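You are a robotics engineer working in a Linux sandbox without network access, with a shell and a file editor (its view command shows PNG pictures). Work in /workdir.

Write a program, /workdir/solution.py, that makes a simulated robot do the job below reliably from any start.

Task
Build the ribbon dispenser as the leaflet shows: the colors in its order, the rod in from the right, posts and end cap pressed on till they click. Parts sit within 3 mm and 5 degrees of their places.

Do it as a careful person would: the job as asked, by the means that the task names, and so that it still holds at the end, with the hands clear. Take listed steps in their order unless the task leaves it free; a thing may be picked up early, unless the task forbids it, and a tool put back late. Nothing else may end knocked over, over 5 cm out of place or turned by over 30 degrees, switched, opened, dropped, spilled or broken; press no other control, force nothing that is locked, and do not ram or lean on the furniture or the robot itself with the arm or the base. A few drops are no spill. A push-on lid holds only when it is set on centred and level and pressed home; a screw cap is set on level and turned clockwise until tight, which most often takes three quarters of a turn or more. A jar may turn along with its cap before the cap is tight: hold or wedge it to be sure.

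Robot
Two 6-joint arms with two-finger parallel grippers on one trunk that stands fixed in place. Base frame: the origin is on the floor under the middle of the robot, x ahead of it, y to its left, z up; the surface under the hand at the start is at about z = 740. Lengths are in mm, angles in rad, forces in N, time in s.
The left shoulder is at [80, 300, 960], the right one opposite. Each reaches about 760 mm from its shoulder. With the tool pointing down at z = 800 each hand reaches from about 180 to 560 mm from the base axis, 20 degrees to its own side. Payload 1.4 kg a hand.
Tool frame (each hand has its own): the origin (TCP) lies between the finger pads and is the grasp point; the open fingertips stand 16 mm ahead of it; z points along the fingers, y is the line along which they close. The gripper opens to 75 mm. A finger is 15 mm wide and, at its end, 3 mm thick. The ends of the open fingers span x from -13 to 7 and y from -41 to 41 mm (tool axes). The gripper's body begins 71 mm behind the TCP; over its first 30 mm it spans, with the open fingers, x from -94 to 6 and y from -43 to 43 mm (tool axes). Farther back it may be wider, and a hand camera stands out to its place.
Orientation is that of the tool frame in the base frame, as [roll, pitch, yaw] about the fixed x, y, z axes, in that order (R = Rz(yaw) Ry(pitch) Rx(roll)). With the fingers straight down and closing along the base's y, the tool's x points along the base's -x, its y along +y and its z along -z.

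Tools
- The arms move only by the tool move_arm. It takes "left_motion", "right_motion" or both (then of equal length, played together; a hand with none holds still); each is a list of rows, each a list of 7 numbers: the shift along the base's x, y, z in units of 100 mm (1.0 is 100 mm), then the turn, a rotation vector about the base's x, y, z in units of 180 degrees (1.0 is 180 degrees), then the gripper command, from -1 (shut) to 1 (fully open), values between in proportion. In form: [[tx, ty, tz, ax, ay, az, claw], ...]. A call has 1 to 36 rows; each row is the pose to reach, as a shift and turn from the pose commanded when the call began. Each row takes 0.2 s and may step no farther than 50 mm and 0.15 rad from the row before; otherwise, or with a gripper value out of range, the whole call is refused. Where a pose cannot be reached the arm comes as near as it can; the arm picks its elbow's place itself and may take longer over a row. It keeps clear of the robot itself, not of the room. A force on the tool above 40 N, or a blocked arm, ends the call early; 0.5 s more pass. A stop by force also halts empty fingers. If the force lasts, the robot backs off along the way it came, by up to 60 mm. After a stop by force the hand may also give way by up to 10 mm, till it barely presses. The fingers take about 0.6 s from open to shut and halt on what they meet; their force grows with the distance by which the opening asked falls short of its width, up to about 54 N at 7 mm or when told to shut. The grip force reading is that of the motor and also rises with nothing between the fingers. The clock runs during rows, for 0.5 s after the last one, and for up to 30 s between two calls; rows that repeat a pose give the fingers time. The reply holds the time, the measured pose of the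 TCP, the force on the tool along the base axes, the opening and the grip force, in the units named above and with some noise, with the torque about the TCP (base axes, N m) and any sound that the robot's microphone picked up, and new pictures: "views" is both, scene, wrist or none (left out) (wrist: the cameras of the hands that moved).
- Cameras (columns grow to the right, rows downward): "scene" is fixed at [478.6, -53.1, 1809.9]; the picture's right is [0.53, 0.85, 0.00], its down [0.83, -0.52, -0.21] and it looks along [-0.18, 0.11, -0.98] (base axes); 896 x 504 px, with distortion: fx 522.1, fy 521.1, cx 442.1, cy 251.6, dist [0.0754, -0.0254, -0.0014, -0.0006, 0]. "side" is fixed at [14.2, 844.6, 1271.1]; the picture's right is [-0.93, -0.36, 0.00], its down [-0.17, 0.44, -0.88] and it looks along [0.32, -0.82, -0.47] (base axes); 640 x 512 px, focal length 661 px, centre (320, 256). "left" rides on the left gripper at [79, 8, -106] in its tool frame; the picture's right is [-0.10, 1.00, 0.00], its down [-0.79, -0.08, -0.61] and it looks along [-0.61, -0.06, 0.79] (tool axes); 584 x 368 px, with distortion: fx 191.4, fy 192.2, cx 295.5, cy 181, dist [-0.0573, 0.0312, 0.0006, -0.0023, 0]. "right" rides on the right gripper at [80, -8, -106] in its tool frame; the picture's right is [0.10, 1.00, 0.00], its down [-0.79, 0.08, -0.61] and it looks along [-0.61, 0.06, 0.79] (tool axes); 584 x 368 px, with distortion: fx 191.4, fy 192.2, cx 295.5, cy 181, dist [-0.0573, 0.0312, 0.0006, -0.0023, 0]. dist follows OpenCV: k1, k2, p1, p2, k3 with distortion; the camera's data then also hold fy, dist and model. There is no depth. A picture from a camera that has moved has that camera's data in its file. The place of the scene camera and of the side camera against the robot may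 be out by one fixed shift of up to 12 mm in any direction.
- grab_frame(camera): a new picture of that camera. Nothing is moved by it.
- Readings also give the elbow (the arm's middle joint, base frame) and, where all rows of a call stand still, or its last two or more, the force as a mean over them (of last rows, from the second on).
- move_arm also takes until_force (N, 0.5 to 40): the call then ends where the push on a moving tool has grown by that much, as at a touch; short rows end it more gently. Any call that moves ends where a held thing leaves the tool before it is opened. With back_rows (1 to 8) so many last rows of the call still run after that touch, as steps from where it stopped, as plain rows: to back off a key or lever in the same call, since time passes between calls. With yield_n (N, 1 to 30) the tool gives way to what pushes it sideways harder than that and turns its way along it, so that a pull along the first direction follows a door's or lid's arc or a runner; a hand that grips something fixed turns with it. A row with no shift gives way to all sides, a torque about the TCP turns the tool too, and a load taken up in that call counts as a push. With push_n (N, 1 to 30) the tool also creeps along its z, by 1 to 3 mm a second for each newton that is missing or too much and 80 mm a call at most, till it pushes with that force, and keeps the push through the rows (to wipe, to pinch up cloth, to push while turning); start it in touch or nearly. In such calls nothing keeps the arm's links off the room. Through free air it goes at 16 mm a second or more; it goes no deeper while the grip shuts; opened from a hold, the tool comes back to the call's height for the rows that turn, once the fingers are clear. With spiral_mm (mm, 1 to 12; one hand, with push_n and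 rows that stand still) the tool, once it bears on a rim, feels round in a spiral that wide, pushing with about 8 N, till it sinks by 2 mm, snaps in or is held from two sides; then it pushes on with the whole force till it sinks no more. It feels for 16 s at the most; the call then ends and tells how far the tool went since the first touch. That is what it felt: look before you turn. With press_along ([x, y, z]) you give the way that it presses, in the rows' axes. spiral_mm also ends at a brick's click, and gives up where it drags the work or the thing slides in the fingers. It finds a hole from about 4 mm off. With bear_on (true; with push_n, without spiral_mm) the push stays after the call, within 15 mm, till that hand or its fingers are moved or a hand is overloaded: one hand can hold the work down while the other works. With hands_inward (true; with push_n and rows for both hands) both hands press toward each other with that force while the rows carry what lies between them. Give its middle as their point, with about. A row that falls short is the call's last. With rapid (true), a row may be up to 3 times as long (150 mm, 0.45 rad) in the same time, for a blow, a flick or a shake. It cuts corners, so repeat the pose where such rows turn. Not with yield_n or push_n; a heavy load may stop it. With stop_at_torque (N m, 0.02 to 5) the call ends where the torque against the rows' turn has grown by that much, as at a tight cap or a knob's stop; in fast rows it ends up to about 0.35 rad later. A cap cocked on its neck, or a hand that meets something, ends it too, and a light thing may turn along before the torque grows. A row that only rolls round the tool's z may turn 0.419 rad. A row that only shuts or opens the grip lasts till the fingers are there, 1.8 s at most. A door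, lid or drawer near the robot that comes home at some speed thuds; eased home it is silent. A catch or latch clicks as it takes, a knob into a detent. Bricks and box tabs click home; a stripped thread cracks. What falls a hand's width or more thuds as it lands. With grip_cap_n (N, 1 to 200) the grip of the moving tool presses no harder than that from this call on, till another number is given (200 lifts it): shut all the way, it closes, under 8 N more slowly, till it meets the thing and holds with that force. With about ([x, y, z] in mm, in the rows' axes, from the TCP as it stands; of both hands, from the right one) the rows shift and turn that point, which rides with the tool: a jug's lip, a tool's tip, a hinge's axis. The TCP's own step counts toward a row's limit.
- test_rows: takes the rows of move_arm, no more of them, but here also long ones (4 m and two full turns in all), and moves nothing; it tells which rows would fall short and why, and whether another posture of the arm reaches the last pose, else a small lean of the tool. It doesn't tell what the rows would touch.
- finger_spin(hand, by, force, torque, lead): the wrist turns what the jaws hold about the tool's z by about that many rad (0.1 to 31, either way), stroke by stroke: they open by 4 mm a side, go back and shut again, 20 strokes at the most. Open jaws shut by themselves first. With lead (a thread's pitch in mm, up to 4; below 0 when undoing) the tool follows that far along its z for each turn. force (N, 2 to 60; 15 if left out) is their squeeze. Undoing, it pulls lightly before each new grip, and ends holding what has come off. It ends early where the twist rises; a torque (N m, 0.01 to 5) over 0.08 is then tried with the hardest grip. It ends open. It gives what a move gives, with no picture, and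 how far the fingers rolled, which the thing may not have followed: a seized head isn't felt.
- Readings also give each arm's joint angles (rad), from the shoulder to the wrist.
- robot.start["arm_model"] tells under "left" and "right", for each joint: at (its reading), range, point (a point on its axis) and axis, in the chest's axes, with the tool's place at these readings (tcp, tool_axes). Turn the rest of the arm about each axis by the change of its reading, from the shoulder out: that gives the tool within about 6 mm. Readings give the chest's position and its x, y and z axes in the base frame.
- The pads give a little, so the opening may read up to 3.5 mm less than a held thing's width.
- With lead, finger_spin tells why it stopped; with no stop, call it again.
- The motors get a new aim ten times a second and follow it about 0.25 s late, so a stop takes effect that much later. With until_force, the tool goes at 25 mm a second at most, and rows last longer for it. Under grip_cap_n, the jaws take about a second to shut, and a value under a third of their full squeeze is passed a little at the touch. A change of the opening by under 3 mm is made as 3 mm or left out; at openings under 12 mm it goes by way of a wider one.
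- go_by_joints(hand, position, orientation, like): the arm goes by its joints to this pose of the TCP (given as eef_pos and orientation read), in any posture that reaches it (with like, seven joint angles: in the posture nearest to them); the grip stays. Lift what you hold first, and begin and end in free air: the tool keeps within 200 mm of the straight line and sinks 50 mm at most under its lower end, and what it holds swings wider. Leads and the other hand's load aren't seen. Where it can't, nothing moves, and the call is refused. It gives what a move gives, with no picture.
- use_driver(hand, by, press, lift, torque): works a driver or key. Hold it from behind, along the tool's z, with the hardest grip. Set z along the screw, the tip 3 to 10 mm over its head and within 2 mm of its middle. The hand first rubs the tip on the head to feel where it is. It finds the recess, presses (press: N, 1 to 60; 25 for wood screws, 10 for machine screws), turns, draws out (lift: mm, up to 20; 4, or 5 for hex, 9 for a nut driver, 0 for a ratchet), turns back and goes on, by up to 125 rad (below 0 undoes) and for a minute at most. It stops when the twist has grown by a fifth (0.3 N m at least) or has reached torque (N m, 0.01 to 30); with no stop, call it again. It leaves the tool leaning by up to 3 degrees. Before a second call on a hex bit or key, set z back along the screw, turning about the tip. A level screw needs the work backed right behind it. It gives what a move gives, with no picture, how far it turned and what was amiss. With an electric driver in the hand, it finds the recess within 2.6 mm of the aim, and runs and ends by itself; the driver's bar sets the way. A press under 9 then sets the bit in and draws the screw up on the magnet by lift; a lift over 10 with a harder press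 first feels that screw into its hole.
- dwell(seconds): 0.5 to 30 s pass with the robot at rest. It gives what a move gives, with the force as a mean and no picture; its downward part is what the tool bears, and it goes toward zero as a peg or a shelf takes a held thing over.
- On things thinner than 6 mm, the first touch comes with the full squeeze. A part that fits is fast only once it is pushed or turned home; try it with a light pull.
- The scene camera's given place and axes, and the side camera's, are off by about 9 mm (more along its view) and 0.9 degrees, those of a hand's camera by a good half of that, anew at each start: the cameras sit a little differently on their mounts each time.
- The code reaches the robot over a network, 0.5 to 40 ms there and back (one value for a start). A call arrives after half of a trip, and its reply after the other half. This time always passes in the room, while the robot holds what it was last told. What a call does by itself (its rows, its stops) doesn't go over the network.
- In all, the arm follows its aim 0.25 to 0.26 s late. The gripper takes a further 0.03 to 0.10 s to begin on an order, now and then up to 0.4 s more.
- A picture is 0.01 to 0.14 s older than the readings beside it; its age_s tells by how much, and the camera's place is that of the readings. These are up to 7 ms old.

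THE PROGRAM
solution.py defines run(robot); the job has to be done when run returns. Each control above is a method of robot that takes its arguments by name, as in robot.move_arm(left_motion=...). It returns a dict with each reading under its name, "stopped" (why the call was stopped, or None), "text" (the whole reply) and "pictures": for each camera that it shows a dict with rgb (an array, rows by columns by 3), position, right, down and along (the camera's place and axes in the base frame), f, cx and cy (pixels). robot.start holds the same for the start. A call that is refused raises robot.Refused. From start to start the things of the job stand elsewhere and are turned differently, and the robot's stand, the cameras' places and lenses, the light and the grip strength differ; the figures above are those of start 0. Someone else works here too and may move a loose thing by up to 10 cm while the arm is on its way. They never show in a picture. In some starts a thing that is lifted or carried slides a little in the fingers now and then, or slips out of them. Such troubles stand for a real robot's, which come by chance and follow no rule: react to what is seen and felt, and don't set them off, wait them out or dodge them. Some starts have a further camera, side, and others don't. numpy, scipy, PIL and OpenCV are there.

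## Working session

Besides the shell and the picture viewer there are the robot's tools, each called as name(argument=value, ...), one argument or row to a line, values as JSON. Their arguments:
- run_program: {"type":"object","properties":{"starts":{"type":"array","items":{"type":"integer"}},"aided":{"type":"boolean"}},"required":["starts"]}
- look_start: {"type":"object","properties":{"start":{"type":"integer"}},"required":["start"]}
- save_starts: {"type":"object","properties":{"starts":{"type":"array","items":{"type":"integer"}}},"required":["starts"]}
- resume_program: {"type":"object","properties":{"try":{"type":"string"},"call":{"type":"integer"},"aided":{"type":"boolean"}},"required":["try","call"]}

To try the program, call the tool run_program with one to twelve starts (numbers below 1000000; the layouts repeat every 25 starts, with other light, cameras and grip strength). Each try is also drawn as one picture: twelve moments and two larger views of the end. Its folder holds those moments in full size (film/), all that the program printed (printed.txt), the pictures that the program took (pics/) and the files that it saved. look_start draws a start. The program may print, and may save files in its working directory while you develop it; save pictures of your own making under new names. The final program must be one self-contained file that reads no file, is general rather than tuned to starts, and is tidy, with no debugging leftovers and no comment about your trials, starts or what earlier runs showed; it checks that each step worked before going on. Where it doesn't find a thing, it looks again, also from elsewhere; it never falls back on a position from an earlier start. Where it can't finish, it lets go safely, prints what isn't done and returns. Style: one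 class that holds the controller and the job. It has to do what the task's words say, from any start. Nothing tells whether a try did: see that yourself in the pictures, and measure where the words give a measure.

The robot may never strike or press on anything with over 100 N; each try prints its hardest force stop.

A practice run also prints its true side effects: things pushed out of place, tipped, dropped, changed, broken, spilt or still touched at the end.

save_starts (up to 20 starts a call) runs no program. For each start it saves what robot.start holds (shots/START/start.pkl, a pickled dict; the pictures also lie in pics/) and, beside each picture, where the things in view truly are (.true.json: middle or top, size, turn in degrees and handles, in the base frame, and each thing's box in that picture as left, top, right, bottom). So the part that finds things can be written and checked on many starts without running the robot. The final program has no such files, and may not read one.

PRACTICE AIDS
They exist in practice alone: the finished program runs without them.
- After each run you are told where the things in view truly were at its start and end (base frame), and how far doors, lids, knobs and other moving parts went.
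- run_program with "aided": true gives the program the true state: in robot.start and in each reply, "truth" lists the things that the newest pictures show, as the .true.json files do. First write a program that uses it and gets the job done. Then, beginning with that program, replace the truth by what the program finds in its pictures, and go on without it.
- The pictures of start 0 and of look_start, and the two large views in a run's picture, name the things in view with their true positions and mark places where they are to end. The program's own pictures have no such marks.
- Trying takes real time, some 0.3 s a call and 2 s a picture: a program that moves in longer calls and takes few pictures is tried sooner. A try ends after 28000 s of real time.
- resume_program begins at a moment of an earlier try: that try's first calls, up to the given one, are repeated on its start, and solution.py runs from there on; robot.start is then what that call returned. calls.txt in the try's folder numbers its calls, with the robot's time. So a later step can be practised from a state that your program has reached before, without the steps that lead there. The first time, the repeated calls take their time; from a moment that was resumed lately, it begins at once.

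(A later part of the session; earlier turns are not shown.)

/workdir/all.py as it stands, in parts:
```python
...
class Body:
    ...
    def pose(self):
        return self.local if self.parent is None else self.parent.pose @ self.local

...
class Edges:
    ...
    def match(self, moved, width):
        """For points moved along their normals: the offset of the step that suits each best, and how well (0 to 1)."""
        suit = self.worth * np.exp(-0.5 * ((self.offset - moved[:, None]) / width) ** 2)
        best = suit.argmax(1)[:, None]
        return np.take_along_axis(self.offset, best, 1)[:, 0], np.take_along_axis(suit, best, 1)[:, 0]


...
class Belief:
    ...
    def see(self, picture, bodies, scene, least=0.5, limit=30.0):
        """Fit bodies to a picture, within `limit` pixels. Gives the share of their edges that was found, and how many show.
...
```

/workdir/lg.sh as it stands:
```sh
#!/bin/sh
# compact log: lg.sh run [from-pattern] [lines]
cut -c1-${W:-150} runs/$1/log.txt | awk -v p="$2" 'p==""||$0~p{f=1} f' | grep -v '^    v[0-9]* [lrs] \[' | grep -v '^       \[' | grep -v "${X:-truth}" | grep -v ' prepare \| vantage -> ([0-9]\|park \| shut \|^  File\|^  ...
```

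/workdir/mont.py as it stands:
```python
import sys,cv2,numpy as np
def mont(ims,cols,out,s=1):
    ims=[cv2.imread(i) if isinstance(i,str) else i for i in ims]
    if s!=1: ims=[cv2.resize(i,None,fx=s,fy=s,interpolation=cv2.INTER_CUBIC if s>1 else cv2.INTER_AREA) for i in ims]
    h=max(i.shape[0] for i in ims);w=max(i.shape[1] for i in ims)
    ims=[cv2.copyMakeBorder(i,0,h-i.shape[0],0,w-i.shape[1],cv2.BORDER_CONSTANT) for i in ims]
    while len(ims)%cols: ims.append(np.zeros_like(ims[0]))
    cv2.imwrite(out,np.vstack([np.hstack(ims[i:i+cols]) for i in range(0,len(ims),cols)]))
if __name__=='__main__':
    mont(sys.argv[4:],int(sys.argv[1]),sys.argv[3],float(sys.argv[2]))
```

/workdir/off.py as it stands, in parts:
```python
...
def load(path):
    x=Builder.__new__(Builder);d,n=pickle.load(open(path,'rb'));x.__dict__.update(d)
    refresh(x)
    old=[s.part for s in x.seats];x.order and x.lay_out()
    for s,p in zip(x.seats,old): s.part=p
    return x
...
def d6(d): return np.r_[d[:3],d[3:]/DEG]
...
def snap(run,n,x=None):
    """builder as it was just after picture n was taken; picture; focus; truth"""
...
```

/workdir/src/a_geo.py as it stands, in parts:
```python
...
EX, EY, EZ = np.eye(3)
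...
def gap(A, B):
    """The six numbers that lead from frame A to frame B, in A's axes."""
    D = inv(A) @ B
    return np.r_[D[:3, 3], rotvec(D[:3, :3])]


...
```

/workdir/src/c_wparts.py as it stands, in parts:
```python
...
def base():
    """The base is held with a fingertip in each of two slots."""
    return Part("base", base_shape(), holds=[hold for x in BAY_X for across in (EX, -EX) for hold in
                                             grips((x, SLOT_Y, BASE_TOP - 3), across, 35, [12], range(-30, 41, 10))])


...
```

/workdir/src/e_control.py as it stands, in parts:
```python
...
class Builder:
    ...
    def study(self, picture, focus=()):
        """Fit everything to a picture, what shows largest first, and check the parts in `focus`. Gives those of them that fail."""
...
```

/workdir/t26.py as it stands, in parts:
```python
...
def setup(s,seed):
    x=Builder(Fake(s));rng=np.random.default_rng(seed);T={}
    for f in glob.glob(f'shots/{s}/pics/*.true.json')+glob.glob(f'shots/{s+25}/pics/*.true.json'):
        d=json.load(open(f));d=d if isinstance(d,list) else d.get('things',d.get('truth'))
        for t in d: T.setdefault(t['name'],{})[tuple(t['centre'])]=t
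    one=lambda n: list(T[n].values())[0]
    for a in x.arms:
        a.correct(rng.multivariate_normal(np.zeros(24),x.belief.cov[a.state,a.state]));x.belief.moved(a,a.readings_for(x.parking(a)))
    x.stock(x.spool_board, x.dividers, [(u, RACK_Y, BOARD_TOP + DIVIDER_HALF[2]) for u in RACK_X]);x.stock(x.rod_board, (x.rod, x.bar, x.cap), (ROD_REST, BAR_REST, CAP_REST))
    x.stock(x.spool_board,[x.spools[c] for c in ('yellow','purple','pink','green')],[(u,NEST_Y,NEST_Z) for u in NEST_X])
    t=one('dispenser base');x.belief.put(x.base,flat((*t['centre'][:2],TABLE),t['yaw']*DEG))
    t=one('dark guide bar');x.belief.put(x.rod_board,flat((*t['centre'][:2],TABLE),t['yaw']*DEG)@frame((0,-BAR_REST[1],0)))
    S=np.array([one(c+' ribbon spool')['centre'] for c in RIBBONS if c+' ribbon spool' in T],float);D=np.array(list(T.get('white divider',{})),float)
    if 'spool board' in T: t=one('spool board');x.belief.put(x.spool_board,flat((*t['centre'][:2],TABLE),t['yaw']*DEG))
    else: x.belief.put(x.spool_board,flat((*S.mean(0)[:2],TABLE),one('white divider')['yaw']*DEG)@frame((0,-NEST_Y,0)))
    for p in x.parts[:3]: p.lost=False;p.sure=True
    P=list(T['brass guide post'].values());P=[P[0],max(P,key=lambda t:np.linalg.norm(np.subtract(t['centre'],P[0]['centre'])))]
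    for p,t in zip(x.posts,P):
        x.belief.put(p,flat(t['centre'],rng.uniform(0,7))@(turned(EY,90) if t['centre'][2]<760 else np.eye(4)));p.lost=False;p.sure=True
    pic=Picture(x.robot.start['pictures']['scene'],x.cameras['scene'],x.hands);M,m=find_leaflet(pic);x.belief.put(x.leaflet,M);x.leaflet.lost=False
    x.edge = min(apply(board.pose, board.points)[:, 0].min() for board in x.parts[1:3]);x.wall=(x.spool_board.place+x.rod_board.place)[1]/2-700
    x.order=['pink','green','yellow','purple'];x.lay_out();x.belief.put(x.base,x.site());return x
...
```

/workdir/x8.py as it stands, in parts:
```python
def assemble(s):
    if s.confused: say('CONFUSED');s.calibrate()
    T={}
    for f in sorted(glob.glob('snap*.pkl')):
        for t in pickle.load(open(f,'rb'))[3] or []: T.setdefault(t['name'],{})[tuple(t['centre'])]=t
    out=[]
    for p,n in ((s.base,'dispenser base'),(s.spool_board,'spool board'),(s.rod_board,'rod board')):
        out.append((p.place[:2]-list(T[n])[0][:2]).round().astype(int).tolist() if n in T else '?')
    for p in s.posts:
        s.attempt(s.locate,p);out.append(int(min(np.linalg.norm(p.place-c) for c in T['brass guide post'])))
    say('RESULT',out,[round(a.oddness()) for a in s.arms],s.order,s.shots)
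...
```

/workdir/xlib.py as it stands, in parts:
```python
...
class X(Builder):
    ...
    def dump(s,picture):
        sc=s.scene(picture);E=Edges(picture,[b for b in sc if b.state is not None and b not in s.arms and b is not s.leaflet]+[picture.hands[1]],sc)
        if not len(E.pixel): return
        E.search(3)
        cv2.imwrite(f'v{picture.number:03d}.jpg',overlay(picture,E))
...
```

```bash
cd /workdir && cat > tr.py <<'E'
"""tr.py run name-substring [from to] : true places per picture, only changes"""
import pickle,glob,sys,numpy as np
seen=[]
for f in sorted(glob.glob(f'runs/{sys.argv[1]}/snap*.pkl')):
    n=int(f[-7:-4])
    if len(sys.argv)>3 and not int(sys.argv[3])<=n<=int(sys.argv[4]): continue
    out=[]
    for t in pickle.load(open(f,'rb'))[3] or []:
        if sys.argv[2] in t['name'] and 'centre' in t:
            c=np.array(t['centre'])
            if not any(np.abs(c-p).max()<1.5 for p in seen): seen.append(c);out.append((c.astype(int).tolist(),t.get('yaw'),t.get('tilt')))
    if out: print(n,*out)
E
python3 tr.py 024_start11 divider 8 70 | cut -c1-200; grep -n "fit divider" runs/024_start11/log.txt
```

```text
8 ([385, 345, 779], -93.0, 0) ([383, 299, 779], -93.0, 0) ([380, 253, 779], -93.0, 0) ([378, 207, 779], -93.0, 0) ([376, 161, 779], -93.0, 0)
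9 ([428, 64, 822], -89.0, 1)
10 ([429, 64, 802], -89.0, 0)
11 ([429, 62, 785], -89.0, 1)
13 ([430, 22, 823], -89.0, 0)
14 ([429, 21, 802], -89.0, 0)
16 ([429, 20, 785], -89.0, 0)
18 ([429, -22, 820], -89.0, 0)
19 ([429, -22, 802], -89.0, 1)
20 ([430, -21, 785], -89.0, 0)
22 ([431, -63, 820], -90.0, 1)
23 ([431, -62, 803], -89.0, 0)
24 ([428, -62, 799], -89.0, 1)
25 ([431, -63, 791], -89.0, 11)
27 ([430, -106, 824], -89.0, 0)
28 ([429, -104, 800], -89.0, 1)
29 ([431, -104, 801], -89.0, 1)
30 ([430, -106, 811], -89.0, 1)
32 ([433, -105, 803], -89.0, 0)
34 ([432, -106, 797], -88.0, 1)
36 ([431, -106, 785], -89.0, 1)
48 ([431, -66, 791], -89.0, 12)
70 ([434, -93, 785], -88.0, 4) ([434, -51, 791], -88.0, 11) ([431, -6, 785], -88.0, 4) ([429, 34, 785], -88.0, 0) ([427, 76, 785], -88.0, 1)
57:36 76s fit divider
71:    misfit divider [0.4 0.  0. ] [0.  0.4 0.2] doubt [0.2 0.3 0.3 0.5 0.3 0.3]
72:51 102s fit divider
88:    misfit divider [ 0.3 -0.   0. ] [-0.   0.1 -0. ] doubt [0.2 0.3 0.3 0.5 0.3 0.3]
89:68 126s fit divider
102:    misfit divider [ 0.3 -0.1 -0. ] [ 0.   0.4 -0.2] doubt [0.2 0.3 0.3 0.5 0.3 0.3]
103:82 148s fit divider
121:    misfit divider [0.2 0.  0. ] [-0.1 -0.1 -0. ] doubt [0.2 0.3 0.3 0.5 0.3 0.3]
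122:102 178s fit divider
163:    misfit divider [ 0.5 -0.1 -0. ] [-0.   0.3 -0.1] doubt [0.2 0.3 0.3 0.5 0.3 0.3]
631:    misfit divider [-0.2 -0.3 -0.3] [-0.  -0.   0.3] doubt [0.1 0.1 0.1 0.1 0.1 0.1]
632:    misfit divider [-0.  -0.4 -0.4] [-0.1 -0.1  0.2] doubt [0.1 0.1 0.1 0.1 0.1 0.1]
633:    misfit divider [-0.2 -0.1 -0.3] [ 0.1 -0.2  0.1] doubt [0.1 0.1 0.1 0.1 0.1 0.1]
634:    misfit divider [0.5 0.3 0.4] [-0.8  0.1 -0.1] doubt [0.2 0.3 0.3 0.5 0.2 0.2]
635:    misfit divider [ 0.8 -0.  -0.8] [-0.3  0.6  0. ] doubt [0.1 0.1 0.1 0.2 0.1 0.1]
640:    misfit divider [-0.2 -0.3 -0.3] [-0.  -0.   0.3] doubt [0.1 0.1 0.1 0.1 0.1 0.1]
641:    misfit divider [-0.  -0.4 -0.4] [-0.1 -0.1  0.2] doubt [0.1 0.1 0.1 0.1 0.1 0.1]
642:    misfit divider [-0.2 -0.1 -0.3] [ 0.1 -0.2  0.1] doubt [0.1 0.1 0.1 0.1 0.1 0.1]
643:    misfit divider [0.5 0.3 0.4] [-0.8  0.1 -0.1] doubt [0.2 0.3 0.3 0.5 0.2 0.2]
644:    misfit divider [ 0.8 -0.  -0.8] [-0.3  0.6  0. ] doubt [0.1 0.1 0.1 0.2 0.1 0.1]
```

```bash
cd /workdir && sed -n 103,163p runs/024_start11/log.txt | grep -v "vantage\|park\|prepare" | cut -c1-150; rm -f tmp/a.png; python3 mont.py 2 0.6 tmp/a.png runs/024_start11/v0{23,24,25,26}.jpg
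```

```text
82 148s fit divider
  plan -> (left <0 -3 20|yaw 90 lean 20 side 0> 6 <428 -62 805|yaw 1 lean 19 side 0> None) 0.0s
82 148s take left divider <0 -3 20|yaw 90 lean 20 side 0> 6 16
    v21 l [divi] spoo8 base8 rod 8 purp9 yell8 pink8 gree8 divi9 divi9 divi9 divi9 rod8 divi8 bar9 
    shut 5.4 50.5
    v22 l [base,divi] base9 rod 9 spoo8 gree7 pink8 divi9 rod7 divi9 divi9 divi9 bar9 end 8 
89 164s insert left divider <428 -62 805|yaw 1 lean 19 side 0>
      off 35.0 [0.1 0.6 0. ] F [ 0.8 -0.8 -0.7]
    v23 l [base,divi] base9 rod 9 spoo9 gree7 rod8 divi7 divi7 divi8 pink8 divi9 divi8 bar9 
      off 16.5 [-1.   1.4  0. ] F [-0.4  0.3 -0.5]
      off 14.9 [-0.7  0.4  0. ] F [0.5 0.3 0.4]
      off 10.7 [-1.   0.4  0. ] F [-1.   0.7  5. ]
    v24 l [base,divi] base9 rod 9 spoo8 gree7 rod7 divi8 divi8 pink7 divi9 divi9 divi8 bar9 
      off 12.7 [-0.9 -0.9  0. ] F [-1.1  0.1 -0.9]
      off 13.1 [-0.6 -1.5  0. ] F [-0.8  0.4 -0.4]
      off 9.0 [ 0.3 -0.6  0. ] F [ 0.4 -1.5  4.1]
    v25 l [base,divi] base9 rod 9 spoo8 gree7 pink7 rod7 divi7 divi8 divi8 divi8 divi9 bar9 end 8 
    misfit divider [0.2 0.  0. ] [-0.1 -0.1 -0. ] doubt [0.2 0.3 0.3 0.5 0.3 0.3]
102 178s fit divider
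  plan -> (left <0 -4 19|yaw 90 lean 29 side 0> 6 <428 -104 804|yaw 1 lean 29 side 0> None) 0.1s
102 178s take left divider <0 -4 19|yaw 90 lean 29 side 0> 6 16
    v26 l [divi] spoo8 base7 rod 6 yell7 purp8 pink8 gree8 divi8 divi7 rod7 divi3 divi4 
    shut 5.3 51.0
    v27 l [base,divi] base9 rod 8 gree6 rod7 divi8 divi5 divi9 bar9 divi9 divi8 end 8 
110 195s insert left divider <428 -104 804|yaw 1 lean 29 side 0>
      off 38.7 [ 1.6 -0.2  0. ] F [ 0.9 -0.2  0.6]
    v28 l [base,divi] base9 rod 8 gree7 rod7 divi7 divi7 divi5 divi9 bar9 divi8 divi9 end 8 
      off 15.2 [-0.6 -1.5  0. ] F [-0.1 -0.9  0.3]
      off 14.0 [-1.1  0.1  0. ] F [-0.4  1.5 -0.5]
      off 10.8 [-0.2  2.6  0. ] F [-0.6  0.7  5.1]
    v29 l [base,divi] base8 rod 8 gree7 rod7 divi7 divi7 divi5 divi8 bar8 divi8 divi9 end 9 
      off 15.9 [-1.1  0.   0. ] F [-0.3  0.  -0.7]
      off 10.2 [ 0.2 -0.8  0. ] F [-0.6 -1.1  5.2]
    v30 l [base,divi] base8 rod 9 gree7 rod7 divi9 divi5 divi9 bar9 divi8 divi9 end 9 
    v31 r [base,divi] base7 base7 spoo6 rod 9 gree7 rod6 bar10 divi9 
    v32 l [base,divi] base9 rod 8 gree7 rod6 divi8 divi5 divi9 bar9 divi8 divi9 end 8 
    v33 r [base,divi] base7 base7 spoo7 rod 9 gree6 rod7 bar9 divi9 
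      off 19.1 [0.5 0.9 0. ] F [ 0.6 -1.1  0. ]
      off 10.9 [0.5 1.  0. ] F [-1.  -0.4  3.9]
      off 14.6 [-0.9 -1.3  0. ] F [ 0.   0.8 -0.7]
      off 14.7 [-0.9  0.9  0. ] F [-0.1  0.2  0.1]
      off 11.4 [-1.2  2.4  0. ] F [-1.3 -0.2  4.7]
    v34 l [base,divi] base8 rod 8 gree7 rod7 divi8 divi5 divi9 bar9 divi9 divi9 end 9 
    v35 r [base,divi] base8 spoo7 rod 9 gree6 rod6 bar10 divi8 
      off 13.1 [ 0.8 -0.2  0. ] F [ 0.5 -0.3 -0.3]
      off 9.9 [ 1.3 -1.5  0. ] F [-1.5  0.5  3.3]
      off 13.3 [ 0.  -1.4  0. ] F [ 0.5 -1.1  0.5]
      off 13.5 [-1.  -0.9  0. ] F [-0.9 -0.2 -0.7]
      off 10.0 [ 0.3 -0.2  0. ] F [-0.5 -1.1  4.4]
      off 13.6 [-0.8 -0.   0. ] F [-1.6  0.9 -0.8]
      off 13.7 [-0.9  0.1  0. ] F [-0.1  1.5 -0.2]
      off 11.0 [-1.4  2.8  0. ] F [-1.5 -0.7  6.1]
      off 19.5 [1.1 0.6 0. ] F [ 0.6 -1.6 -0.1]
      off 14.5 [ 0.3 -1.   0. ] F [ 0.9 -1.6 -0.3]
      off 2.2 [ 1.1 -2.2  0. ] F [0.1 0.8 0.2]
    v36 l [base,divi] base8 rod 8 gree6 rod7 divi6 divi6 divi4 divi9 bar9 divi8 divi9 end 9 
    misfit divider [ 0.5 -0.1 -0. ] [-0.   0.3 -0.1] doubt [0.2 0.3 0.3 0.5 0.3 0.3]
```

View /workdir/tmp/a.png

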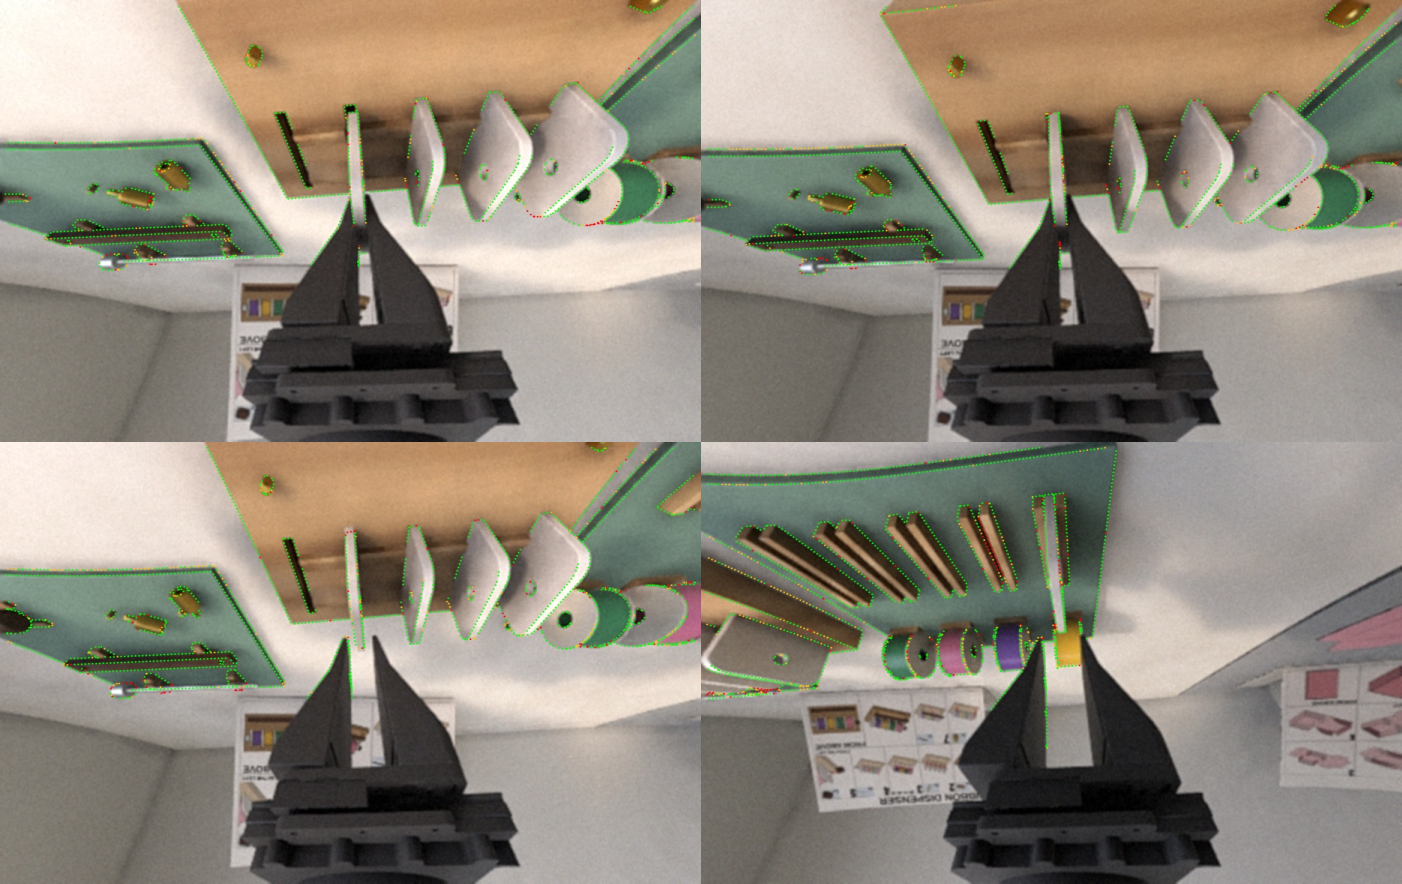

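```bash
cd /workdir && cat > t33.py <<'E'
import glob,re,sys,collections
G={'divider':12,'post':10,'bar':10,'spool':47}
S=collections.defaultdict(list);P=collections.defaultdict(list)
for f in sorted(sum((glob.glob(f'runs/{r}_start*/log.txt') for r in sys.argv[1:]),[])):
    cur=None
    for l in open(f):
        m=re.match(r'\d+ \d+s (\w+) (.*)',l)
        if m and m[1]=='insert':
            k=next((k for k in G if k in m[2].split('<')[0]),None);cur=k
            if k: S[k].append(0)
        elif m and m[1] in('fit','inspect','press'): cur=None
        m=re.match(r' +off (\S+) .* F \[(.*)\]',l)
        if m and cur and float(m[1])<G[cur]+0.2:
            S[cur][-1]+=1;P[cur].append((float(m[1]),float(m[2].split()[2])))
for k in S:
    print(k,sorted(collections.Counter(S[k]).items()))
    print('   ',' '.join(f'{a:.0f}/{b:.0f}' for a,b in sorted(P[k]))[:900])
E
python3 t33.py 021 023 024
```

```text
divider [(0, 1), (1, 45), (2, 14), (3, 2), (4, 2), (5, 2), (8, 1)]
    2/0 3/0 4/-0 4/0 4/-0 4/1 4/1 4/-0 4/-0 4/-0 5/1 5/0 5/1 5/0 5/-0 5/-0 5/0 5/0 5/-0 5/-0 5/0 5/0 5/-1 5/0 6/-2 6/0 6/0 6/1 6/-0 6/-0 6/0 6/0 6/0 6/0 6/0 6/0 6/1 6/-0 6/0 6/0 6/1 6/0 6/-0 6/0 6/0 6/1 6/-0 6/-0 6/-0 7/0 7/1 7/-1 7/0 7/0 8/0 8/5 8/-0 8/0 9/3 9/2 9/4 9/2 9/2 9/6 9/1 9/3 10/2 10/2 10/3 10/2 10/3 10/1 10/1 10/4 10/1 10/2 10/3 10/5 10/3 10/3 11/0 11/4 11/2 11/4 11/5 11/5 11/2 11/4 11/6 11/4 11/5 11/6 11/-0 11/0 11/5 12/-1 12/5 12/-0 12/0 12/-0 12/-1 12/-1 12/-0 12/-0 12/-0
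spool [(0, 2), (1, 44), (2, 2)]
    36/-0 36/0 37/-1 37/1 38/-0 38/-0 38/-0 38/-0 38/-1 38/1 39/-1 39/0 39/1 39/-0 39/0 39/0 40/0 40/0 40/0 40/-1 40/-1 40/-0 40/1 40/0 40/-1 40/-0 40/0 40/-1 40/-0 40/-1 40/0 41/-1 41/-1 41/-0 41/-1 41/0 41/-0 41/-1 41/0 41/0 42/-1 42/0 42/-0 42/-1 42/0 43/0 46/-1 46/7
post [(1, 11), (2, 3), (3, 2), (4, 1), (7, 1), (8, 1)]
    1/0 2/-0 2/0 2/0 3/-0 3/0 3/0 3/0 3/1 3/0 3/0 3/-1 3/0 4/0 4/0 4/0 4/-0 4/0 5/-0 8/3 8/2 8/1 8/2 9/4 9/5 9/3 9/5 9/3 9/5 9/4 9/5 10/4 10/0 10/0 10/6 10/4 10/5 10/-1 10/8 10/-1 10/-1 10/-2
bar [(1, 9)]
    4/0 4/1 4/0 4/0 4/-0 4/0 5/0 5/-1 5/0
```

```bash
cd /workdir && grep "off 1[0-9][0-9]" runs/024_start11/log.txt | head -5;  X=zzz W=130 ./lg.sh 024_start20 "fit end cap" 44 | grep -v "truth brass\|truth spool"; grep -h "off " runs/02[34]_start*/log.txt | awk '{l=$2; if((l>136&&l<148)||(l>94&&l<106)||(l>52&&l<64)){g=(l>130)?148:(l>90)?106:64; sub(/.*F \[/,""); printf "%.0f/%.0f ", g-l, $2}}'
```

```text
      off 197.8 [ 0.   1.7 -3.1] F [ 0.9  0.1 -0.8]
      off 195.8 [ 0.   1.2 -2. ] F [ 1.2 -0.3 -1.1]
      off 184.2 [ 0.   1.8 -1.3] F [ 1.2 -0.8  0.2]
      off 145.0 [ 0.   1.4 -1.1] F [ 1.1 -2.5 -0.1]
      off 128.5 [  0.    5.5 -23.4] F [-0.8 -6.1 -0.7]
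238 403s fit end cap
  plan -> (right <-5 0 9|-180 -30 0> 22 <356 -191 766|87 50 0> <356 -182 759|167 90 0>) 
238 403s take right end cap <-5 0 9|-180 -30 0> 22
HALT the fingers did not close on the end cap
244 420s fit end cap
244 420s pinpoint end cap
    v62 find3 end cap True [ 390.8 -224.6  758.9] z [0.0, -0.01, 1.0] x [0.16, -0.99, -0.01] 4.5s [155, 154, 153] [12, 90]
  plan -> (left <-8 0 9|0 40 0> 22 <421 231 804|-90 40 0> None) 7.2s
253 448s take left end cap <-8 0 9|0 40 0> 22 16
        truth rod end cap [390, -222, 771] 180.0 89
        truth rod end cap [422, 261, 794] 171.0 89
        truth rod end cap [421, 271, 797] -171.0 91
263 486s take right rod <106 0 4|-180 59 0> 22.0 13
268 498s insert left end cap <421 231 804|-90 40 0>
      off 40.1 [ 0.  -0.6 -1. ]
        truth rod end cap [420, 267, 795] -170.0 91
        truth rod end cap [419, 254, 797] -167.0 91
HALT the end cap has slid in the fingers
        truth rod end cap [419, 260, 799] -167.0 91
278 509s fit end cap
        truth rod end cap [418, 260, 821] -169.0 91
        truth rod end cap [422, 272, 799] -139.0 102
        truth rod end cap [422, 270, 799] -138.0 103
282 514s take right rod <106 0 4|-180 59 0> 22.0 13
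288 522s insert left end cap <422 242 804|-90 53 -10>
      off 40.1 [0.  0.5 1. ]
        truth rod end cap [419, 252, 796] -139.0 103
      off 21.8 [ 0.  -2.4 -2.4]
      off 21.1 [ 0.  -0.6 -0.8]
        truth rod end cap [419, 241, 795] -139.0 103
      off 10.5 [ 0.  -1.8 -2.9]
        truth rod end cap [419, 231, 795] -140.0 102
295 529s press left end cap
        truth rod end cap [419, 229, 795] -139.0 103
        truth rod end cap [419, 229, 797] -143.0 101
        truth pink ribbon spool [419, 187, 794] 0.0 90
        truth purple ribbon spool [419, 62, 794] -179.0 90
        truth rod end cap [419, 226, 797] -171.0 93
   ! 304 heard: snap
        truth rod end cap [420, 224, 794] 180.0 90
311 554s fit post
  plan -> (left <2 2 4|-130 19 0> 16 <349 204 785|19 19 0> None) 0.2s
311 554s take left post <2 2 4|-130 19 0> 16 16
4/0 11/-0 6/-0 6/-0 5/-0 1/-0 7/-0 6/-0 8/-1 2/-0 6/-1 5/-0 5/0 1/-0 10/-0 6/-1 7/0 6/0 2/0 3/-2 4/-1 4/-1 2/-2 1/-1 1/-1 1/-1 2/-2 2/-3 2/-3 2/-2 3/-4 1/-2 1/-2 1/-2 2/-1 1/-2 2/-2 2/-3 2/-3 2/-3 2/-3 4/-1 4/-2 11/1 5/-0 6/0 5/-1 11/-0 11/-0 6/-0 6/-1 6/-0 11/-1 5/-0 7/-1 5/-1 8/0 8/0 6/-0 1/1 6/0 6/-0 6/-0 
```

```bash
cd /workdir && awk '/^238 403s fit end cap/{f=1} /^295 /{exit} f' runs/024_start20/log.txt | grep "^    v[0-9]* [lr] \|shut\|HALT" | cut -c1-140; rm -f tmp/a.png; python3 - <<'E'
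import cv2,numpy as np
ims=[cv2.imread(f'runs/024_start20/v{n:03d}.jpg')[100:560,284:884] for n in (59,63,64,66,67,68)]
cv2.imwrite('tmp/a.png',np.vstack([np.hstack(ims[:3]),np.hstack(ims[3:])]))
E
```

```text
    v59 r [end ] rod 8 bar7 end 9 
    shut 29.2 57.2
HALT the fingers did not close on the end cap
HALT the fingers did not close on the end cap
    v60 r [] rod 8 base7 spoo7 bar9 post8 post8 
    v61 l [] rod 9 bar7 
    v62 r [] rod 8 base8 bar8 post8 divi8 
    v63 l [end ] rod 8 end 8 end 8 bar7 
    shut 20.7 56.8
    v64 l [base,end ] base6 base6 rod 8 pink5 gree0 end 3 end 6 end 3 end 6 divi5 post5 
    v65 r [rod] base7 spoo7 rod7 rod7 divi8 post7 
    shut 20.4 57.2
    v66 l [base,end ] base6 base6 rod 8 pink5 gree0 end 7 end 7 divi4 post4 
    v67 l [base,end ] base6 base6 rod 8 pink5 gree0 end 6 end 5 divi5 post7 
HALT the end cap has slid in the fingers
    v68 l [base,end ] base6 base6 rod 7 end 7 end 7 divi4 post4 
    v69 r [rod] base7 spoo7 purp6 rod7 rod6 divi9 post8 
    shut 20.4 56.6
    v70 l [base,end ] base6 base6 rod 7 pink6 end 7 end 7 divi4 post3 
    v71 l [base,end ] base5 base5 rod 7 pink8 end 8 end 8 divi3 post5 
```

View /workdir/tmp/a.png

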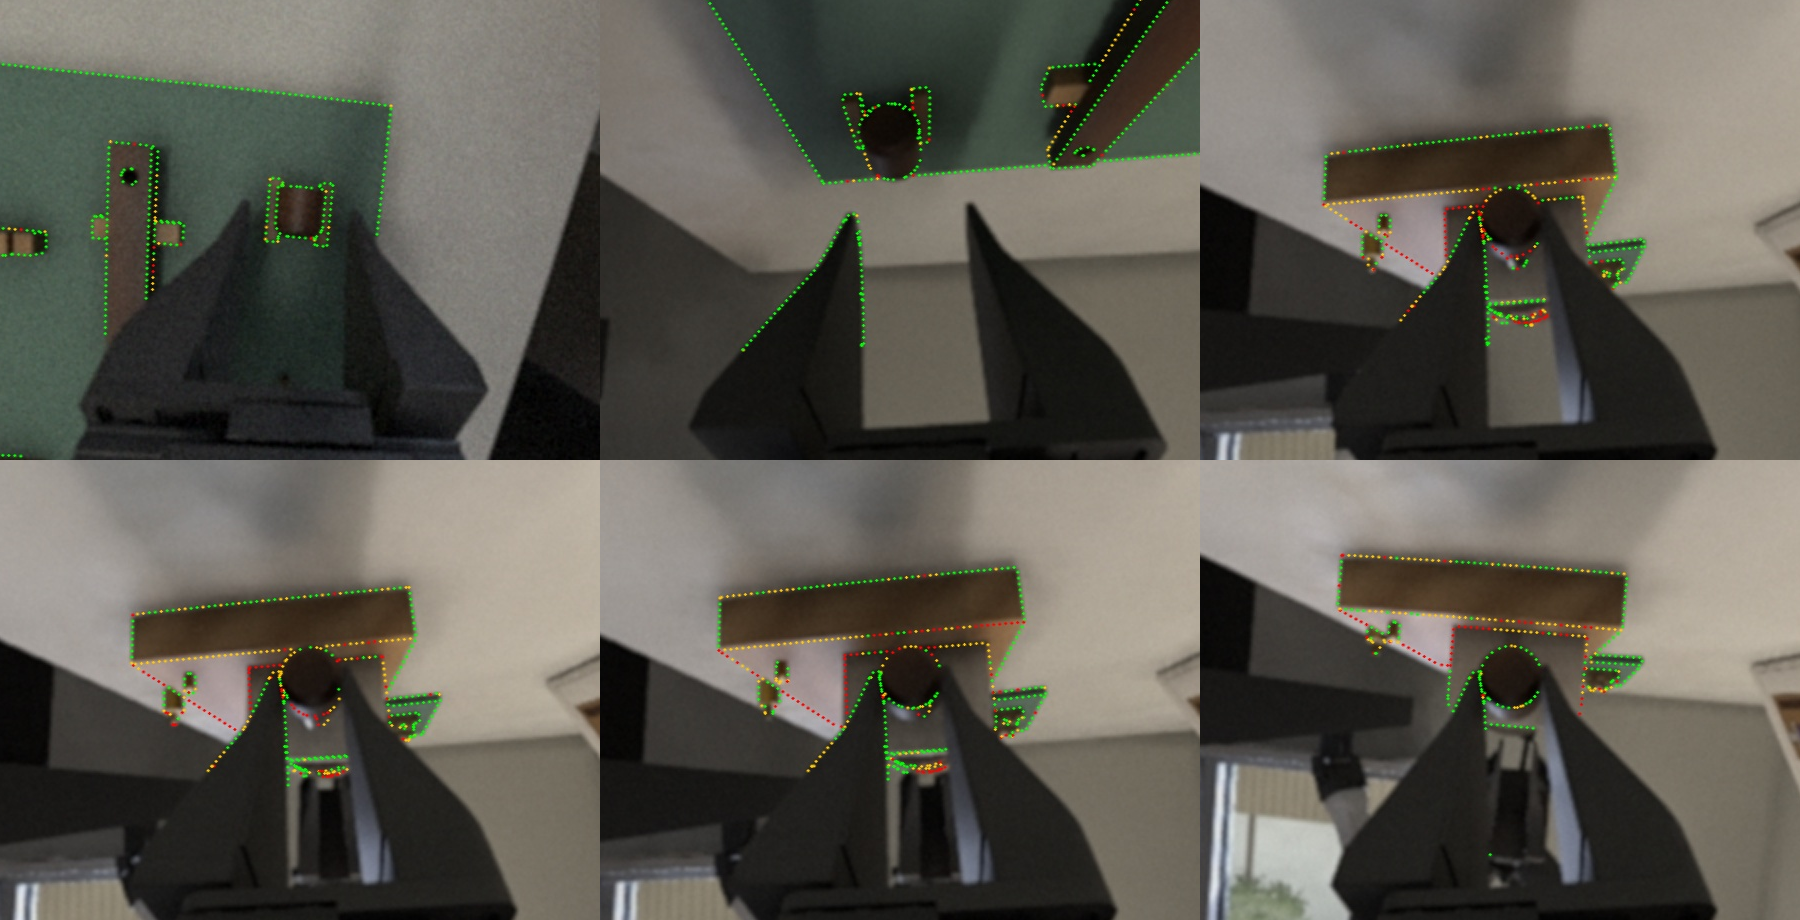

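```bash
cd /workdir && cat > t34.py <<'E'
"""held-part belief against truth, before and after each study"""
from off import *
TN={'divider':'white divider','end cap':'rod end cap','post':'brass guide post','bar':'dark guide bar','rod':'spool rod'}
def err(x,part,tr):
    name=TN.get(part.name,part.name.replace(' spool',' ribbon spool'))
    c=[t for t in tr if t['name']==name];b=[t for t in tr if t['name']=='dispenser base']
    if not c or not b: return None
    t=min(c,key=lambda t:np.linalg.norm(part.place-t['centre']))
    d=(part.place-x.base.place-(0,0,18))-(np.array(t['centre'])-b[0]['centre'])
    ax=part.pose[:3,:3]@(EZ if part.axis is None else part.axis)
    return np.r_[x.base.pose[:3,:3].T@d,np.degrees(np.arccos(ax[2])),t['tilt']]
rows=[]
for run in sum((sorted(glob.glob(f'runs/{r}_start*')) for r in sys.argv[1:]),[]):
    run=run[5:];x=None
    for f in sorted(glob.glob(f'runs/{run}/snap*.pkl')):
        n=int(f[-7:-4]);g=open(f,'rb');L=pickle.load(g)[0]
        if all(h is None for h in L['held']): continue
        x,p,focus,tr=snap(run,n,x)
        held=[q for q in focus if q.parent in x.arms and q is not x.base]
        if not held or x.base not in focus: continue
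        part=held[0];e0=err(x,part,tr or []);l0=part.local
        if e0 is None: continue
        log=[];see=x.belief.see
        def spy(picture,bodies,*a,**k):
            r=see(picture,bodies,*a,**k)
            if bodies[0] is part: log.append(round(r[0],2))
            return r
        x.belief.see=spy;x.study(p,focus);del x.belief.see
        rows.append((run,n,part.name,p.camera is part.parent.camera,e0,err(x,part,tr),d6(gap(l0,part.local)),log))
pickle.dump(rows,open('tmp/held.pkl','wb'))
E
time python3 t34.py 023 024; cat > t35.py <<'E'
import pickle,numpy as np,collections
np.set_printoptions(precision=1,suppress=True,linewidth=170)
R=pickle.load(open('tmp/held.pkl','rb'));K=collections.defaultdict(list)
fold=lambda a:min(a,180-a)
for r in R: K[r[2].split()[-1]].append(r)
for k,v in K.items():
    e=np.array([np.r_[r[5][:3],abs(fold(r[5][3])-fold(r[5][4]))] for r in v])
    print(k,len(v),'mean',e.mean(0),'sd',e.std(0),'max',np.abs(e).max(0),'share',np.percentile([r[7][0] for r in v if r[7]],(5,25,50)).round(2).tolist())
for r in R:
    if np.linalg.norm(r[6][:3])>2.5 or np.linalg.norm(r[6][3:])>3 or abs(fold(r[5][3])-fold(r[5][4]))>4 or np.abs(r[5][:3]).max()>3.5: print(r[0][2:],r[1],r[2],int(r[3]),r[4],r[5],[float(v) for v in r[7]])
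E
python3 t35.py | head -50
```

```text
divider 118 mean [ 0.4  0.6 -0.2  0.5] sd [0.4 0.5 0.8 0.3] max [1.3 1.9 3.7 1. ] share [0.69, 0.79, 0.84]
spool 80 mean [ 0.2  0.5 -0.1  0.4] sd [0.6 0.8 0.8 0.3] max [1.8 2.1 2.9 1.6] share [0.62, 0.71, 0.77]
rod 86 mean [-2.   0.8 -0.8  1. ] sd [4.3 1.  3.7 1.9] max [16.4  4.5 16.5 10. ] share [0.44, 0.65, 0.75]
cap 28 mean [ 1.4 -0.1 -2.1  2.3] sd [2.9 0.6 1.2 4.1] max [ 8.2  1.3  5.  12.9] share [0.49, 0.66, 0.77]
post 59 mean [-0.1  0.3 -0.2  1.5] sd [0.7 0.8 0.6 1.6] max [1.7 2.2 2.4 6.8] share [0.56, 0.7, 0.76]
bar 16 mean [ 0.8 -0.1  0.6  0.9] sd [0.7 0.4 0.6 0.3] max [1.7 0.7 1.4 1.7] share [0.69, 0.73, 0.82]
3_start1 87 post 1 [ 1.  -0.2 -0.5  0.2  5. ] [ 0.7  0.3 -0.1  0.4  5. ] [0.79, 0.86]
3_start1 88 post 0 [ 0.7  0.3 -0.1  0.4  5. ] [ 0.7  0.3 -0.   0.4  5. ] [0.27, 0.0, 0.27, 0.55]
3_start17 90 post 1 [ 0.4  0.9 -0.   0.5  0. ] [-0.1  0.7  0.3  6.8  0. ] [0.7, 0.87]
3_start17 91 post 1 [-0.1  0.3  0.3  0.5  6. ] [-0.2  0.3 -0.2  0.9  6. ] [0.77, 0.73]
3_start19 39 yellow spool 1 [-0.8  0.9  7.9 90.2 90. ] [-0.4 -0.6  2.9 90.4 90. ] [0.68, 0.72]
3_start8 27 divider 1 [-0.9  0.7  4.4  0.3  1. ] [ 0.3 -0.7  3.7  0.3  1. ] [0.7, 0.8]
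3_start8 43 purple spool 1 [ 0.2  0.2  3.9 90.  90. ] [ 0.3 -1.4  1.9 90.3 90. ] [0.54, 0.61]
3_start8 57 rod 0 [ 0.2  0.4  0.8 89.9 90. ] [ 1.   0.1 -1.6 89.3 90. ] [0.77, 0.77]
4_start11 70 rod 1 [-16.6   3.4 -13.1  90.   83. ] [-16.4   3.4 -13.1  90.1  83. ] []
4_start11 71 rod 1 [-16.1   3.3 -11.9  90.   83. ] [-15.8   3.1 -12.1  90.   83. ] []
4_start11 72 rod 0 [-15.8   3.1 -12.1  90.   83. ] [-4.7  1.8  0.6 96.9 83. ] [0.43, 0.79]
4_start11 73 rod 1 [-5.3  1.4 -0.3 89.9 90. ] [-5.3  1.3 -0.1 90.  90. ] []
4_start11 75 rod 1 [-13.9   1.7 -12.5  89.9  83. ] [-13.8   1.5 -12.4  89.9  83. ] []
4_start11 76 rod 1 [-13.7   1.1 -12.   90.2  82. ] [-13.4   1.  -12.   90.2  82. ] []
4_start11 77 rod 0 [-13.4   1.  -12.   90.2  82. ] [-12.    4.2   0.8  97.   82. ] [0.34, 0.81]
4_start11 78 rod 1 [-12.6   4.5  -0.2  90.1  89. ] [-12.6   4.5  -0.4  90.2  89. ] []
4_start11 79 rod 0 [-12.6   4.5  -0.4  90.2  89. ] [-3.2  1.4 -0.6 90.3 89. ] [0.76, 0.76]
4_start11 83 rod 1 [-9.7  0.3 -0.3 89.5 91. ] [-9.8  0.4 -0.4 89.5 91. ] []
4_start11 84 rod 1 [-9.8  1.3  0.8 90.  90. ] [-9.7  1.3  0.7 90.  90. ] []
4_start11 90 rod 1 [-10.2   0.9 -15.7  89.7  81. ] [-10.1   1.  -15.8  89.7  81. ] []
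4_start11 91 rod 1 [-10.9   1.1 -16.5  90.   80. ] [-10.7   1.1 -16.5  90.   80. ] []
4_start11 92 rod 0 [-10.7   1.1 -16.5  90.   80. ] [-4.7  2.1  1.5 99.5 80. ] [0.44, 0.92]
4_start11 93 rod 1 [-4.5  1.7  0.7 90.3 90. ] [-4.6  1.6  0.8 90.3 90. ] []
4_start11 94 rod 1 [-4.9  1.7  0.8 90.1 90. ] [-4.9  1.6  0.8 90.1 90. ] []
4_start11 101 rod 1 [-8.2  0.5  0.3 90.4 90. ] [-8.6  0.1  0.4 90.4 90. ] []
4_start11 102 rod 1 [-9.2 -0.8 -0.7 90.  90. ] [-8.6 -0.4 -0.5 90.  90. ] []
4_start19 51 rod 0 [ 0.6 -0.2  1.4 90.1 90. ] [ 0.6 -0.4 -3.6 87.7 90. ] [0.67, 0.72]
4_start19 52 rod 1 [ 0.4  0.2 -4.1 89.4 89. ] [ 0.5  0.1 -3.9 89.4 89. ] []
4_start19 53 rod 0 [ 0.5  0.1 -3.9 89.4 89. ] [ 0.2 -0.  -1.3 90.9 89. ] [0.81]
4_start20 56 rod 0 [ 1.3  0.6  1.6 89.9 91. ] [-0.2  0.7 -1.7 89.2 91. ] [0.57, 0.58]
4_start20 64 end cap 1 [-0.2 -0.7 -1.1 90.2 89. ] [ 8.2 -0.2 -3.8 91.6 89. ] [0.35, 0.58, 0.35, 0.61]
4_start20 66 end cap 1 [ 7.3 -0.1 -3.1 90.1 91. ] [ 6.7  0.2 -3.3 90.6 91. ] [0.65, 0.65]
4_start20 67 end cap 1 [ 7.1  0.2 -3.5 90.3 91. ] [  7.4   0.1  -5.  101.7  91. ] [0.57, 0.54]
4_start20 68 end cap 1 [  6.9  -1.1  -2.8  90.4 102. ] [  6.8  -0.9  -3.3  90.7 102. ] [0.7, 0.73]
4_start20 70 end cap 1 [  6.4  -0.7  -3.   90.  103. ] [  6.2  -0.3  -3.3  89.9 103. ] [0.69, 0.69]
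4_start20 71 end cap 1 [  6.3  -1.4  -3.5  90.  103. ] [  6.4  -1.2  -3.7  90.2 103. ] [0.79, 0.75]
4_start6 34 green spool 1 [-0.9  0.1  4.6 89.8 90. ] [ 0.2  1.  -0.1 89.7 90. ] [0.7, 0.74]
4_start6 62 rod 0 [ 1.2  1.9  1.7 89.9 91. ] [ 1.8  2.1 -1.4 89.1 91. ] [0.72, 0.72]
4_start6 64 rod 0 [ 2.   1.4 -1.8 89.8 90. ] [ 0.9  1.2  1.  90.8 90. ] [0.8, 0.79]
4_start6 68 end cap 1 [ 0.7  0.9 -0.1 89.9 90. ] [ 0.8  0.8 -2.  95.9 90. ] [0.62, 0.67]
real	1m29.559s
user	1m26.077s
sys	0m0.850s
```

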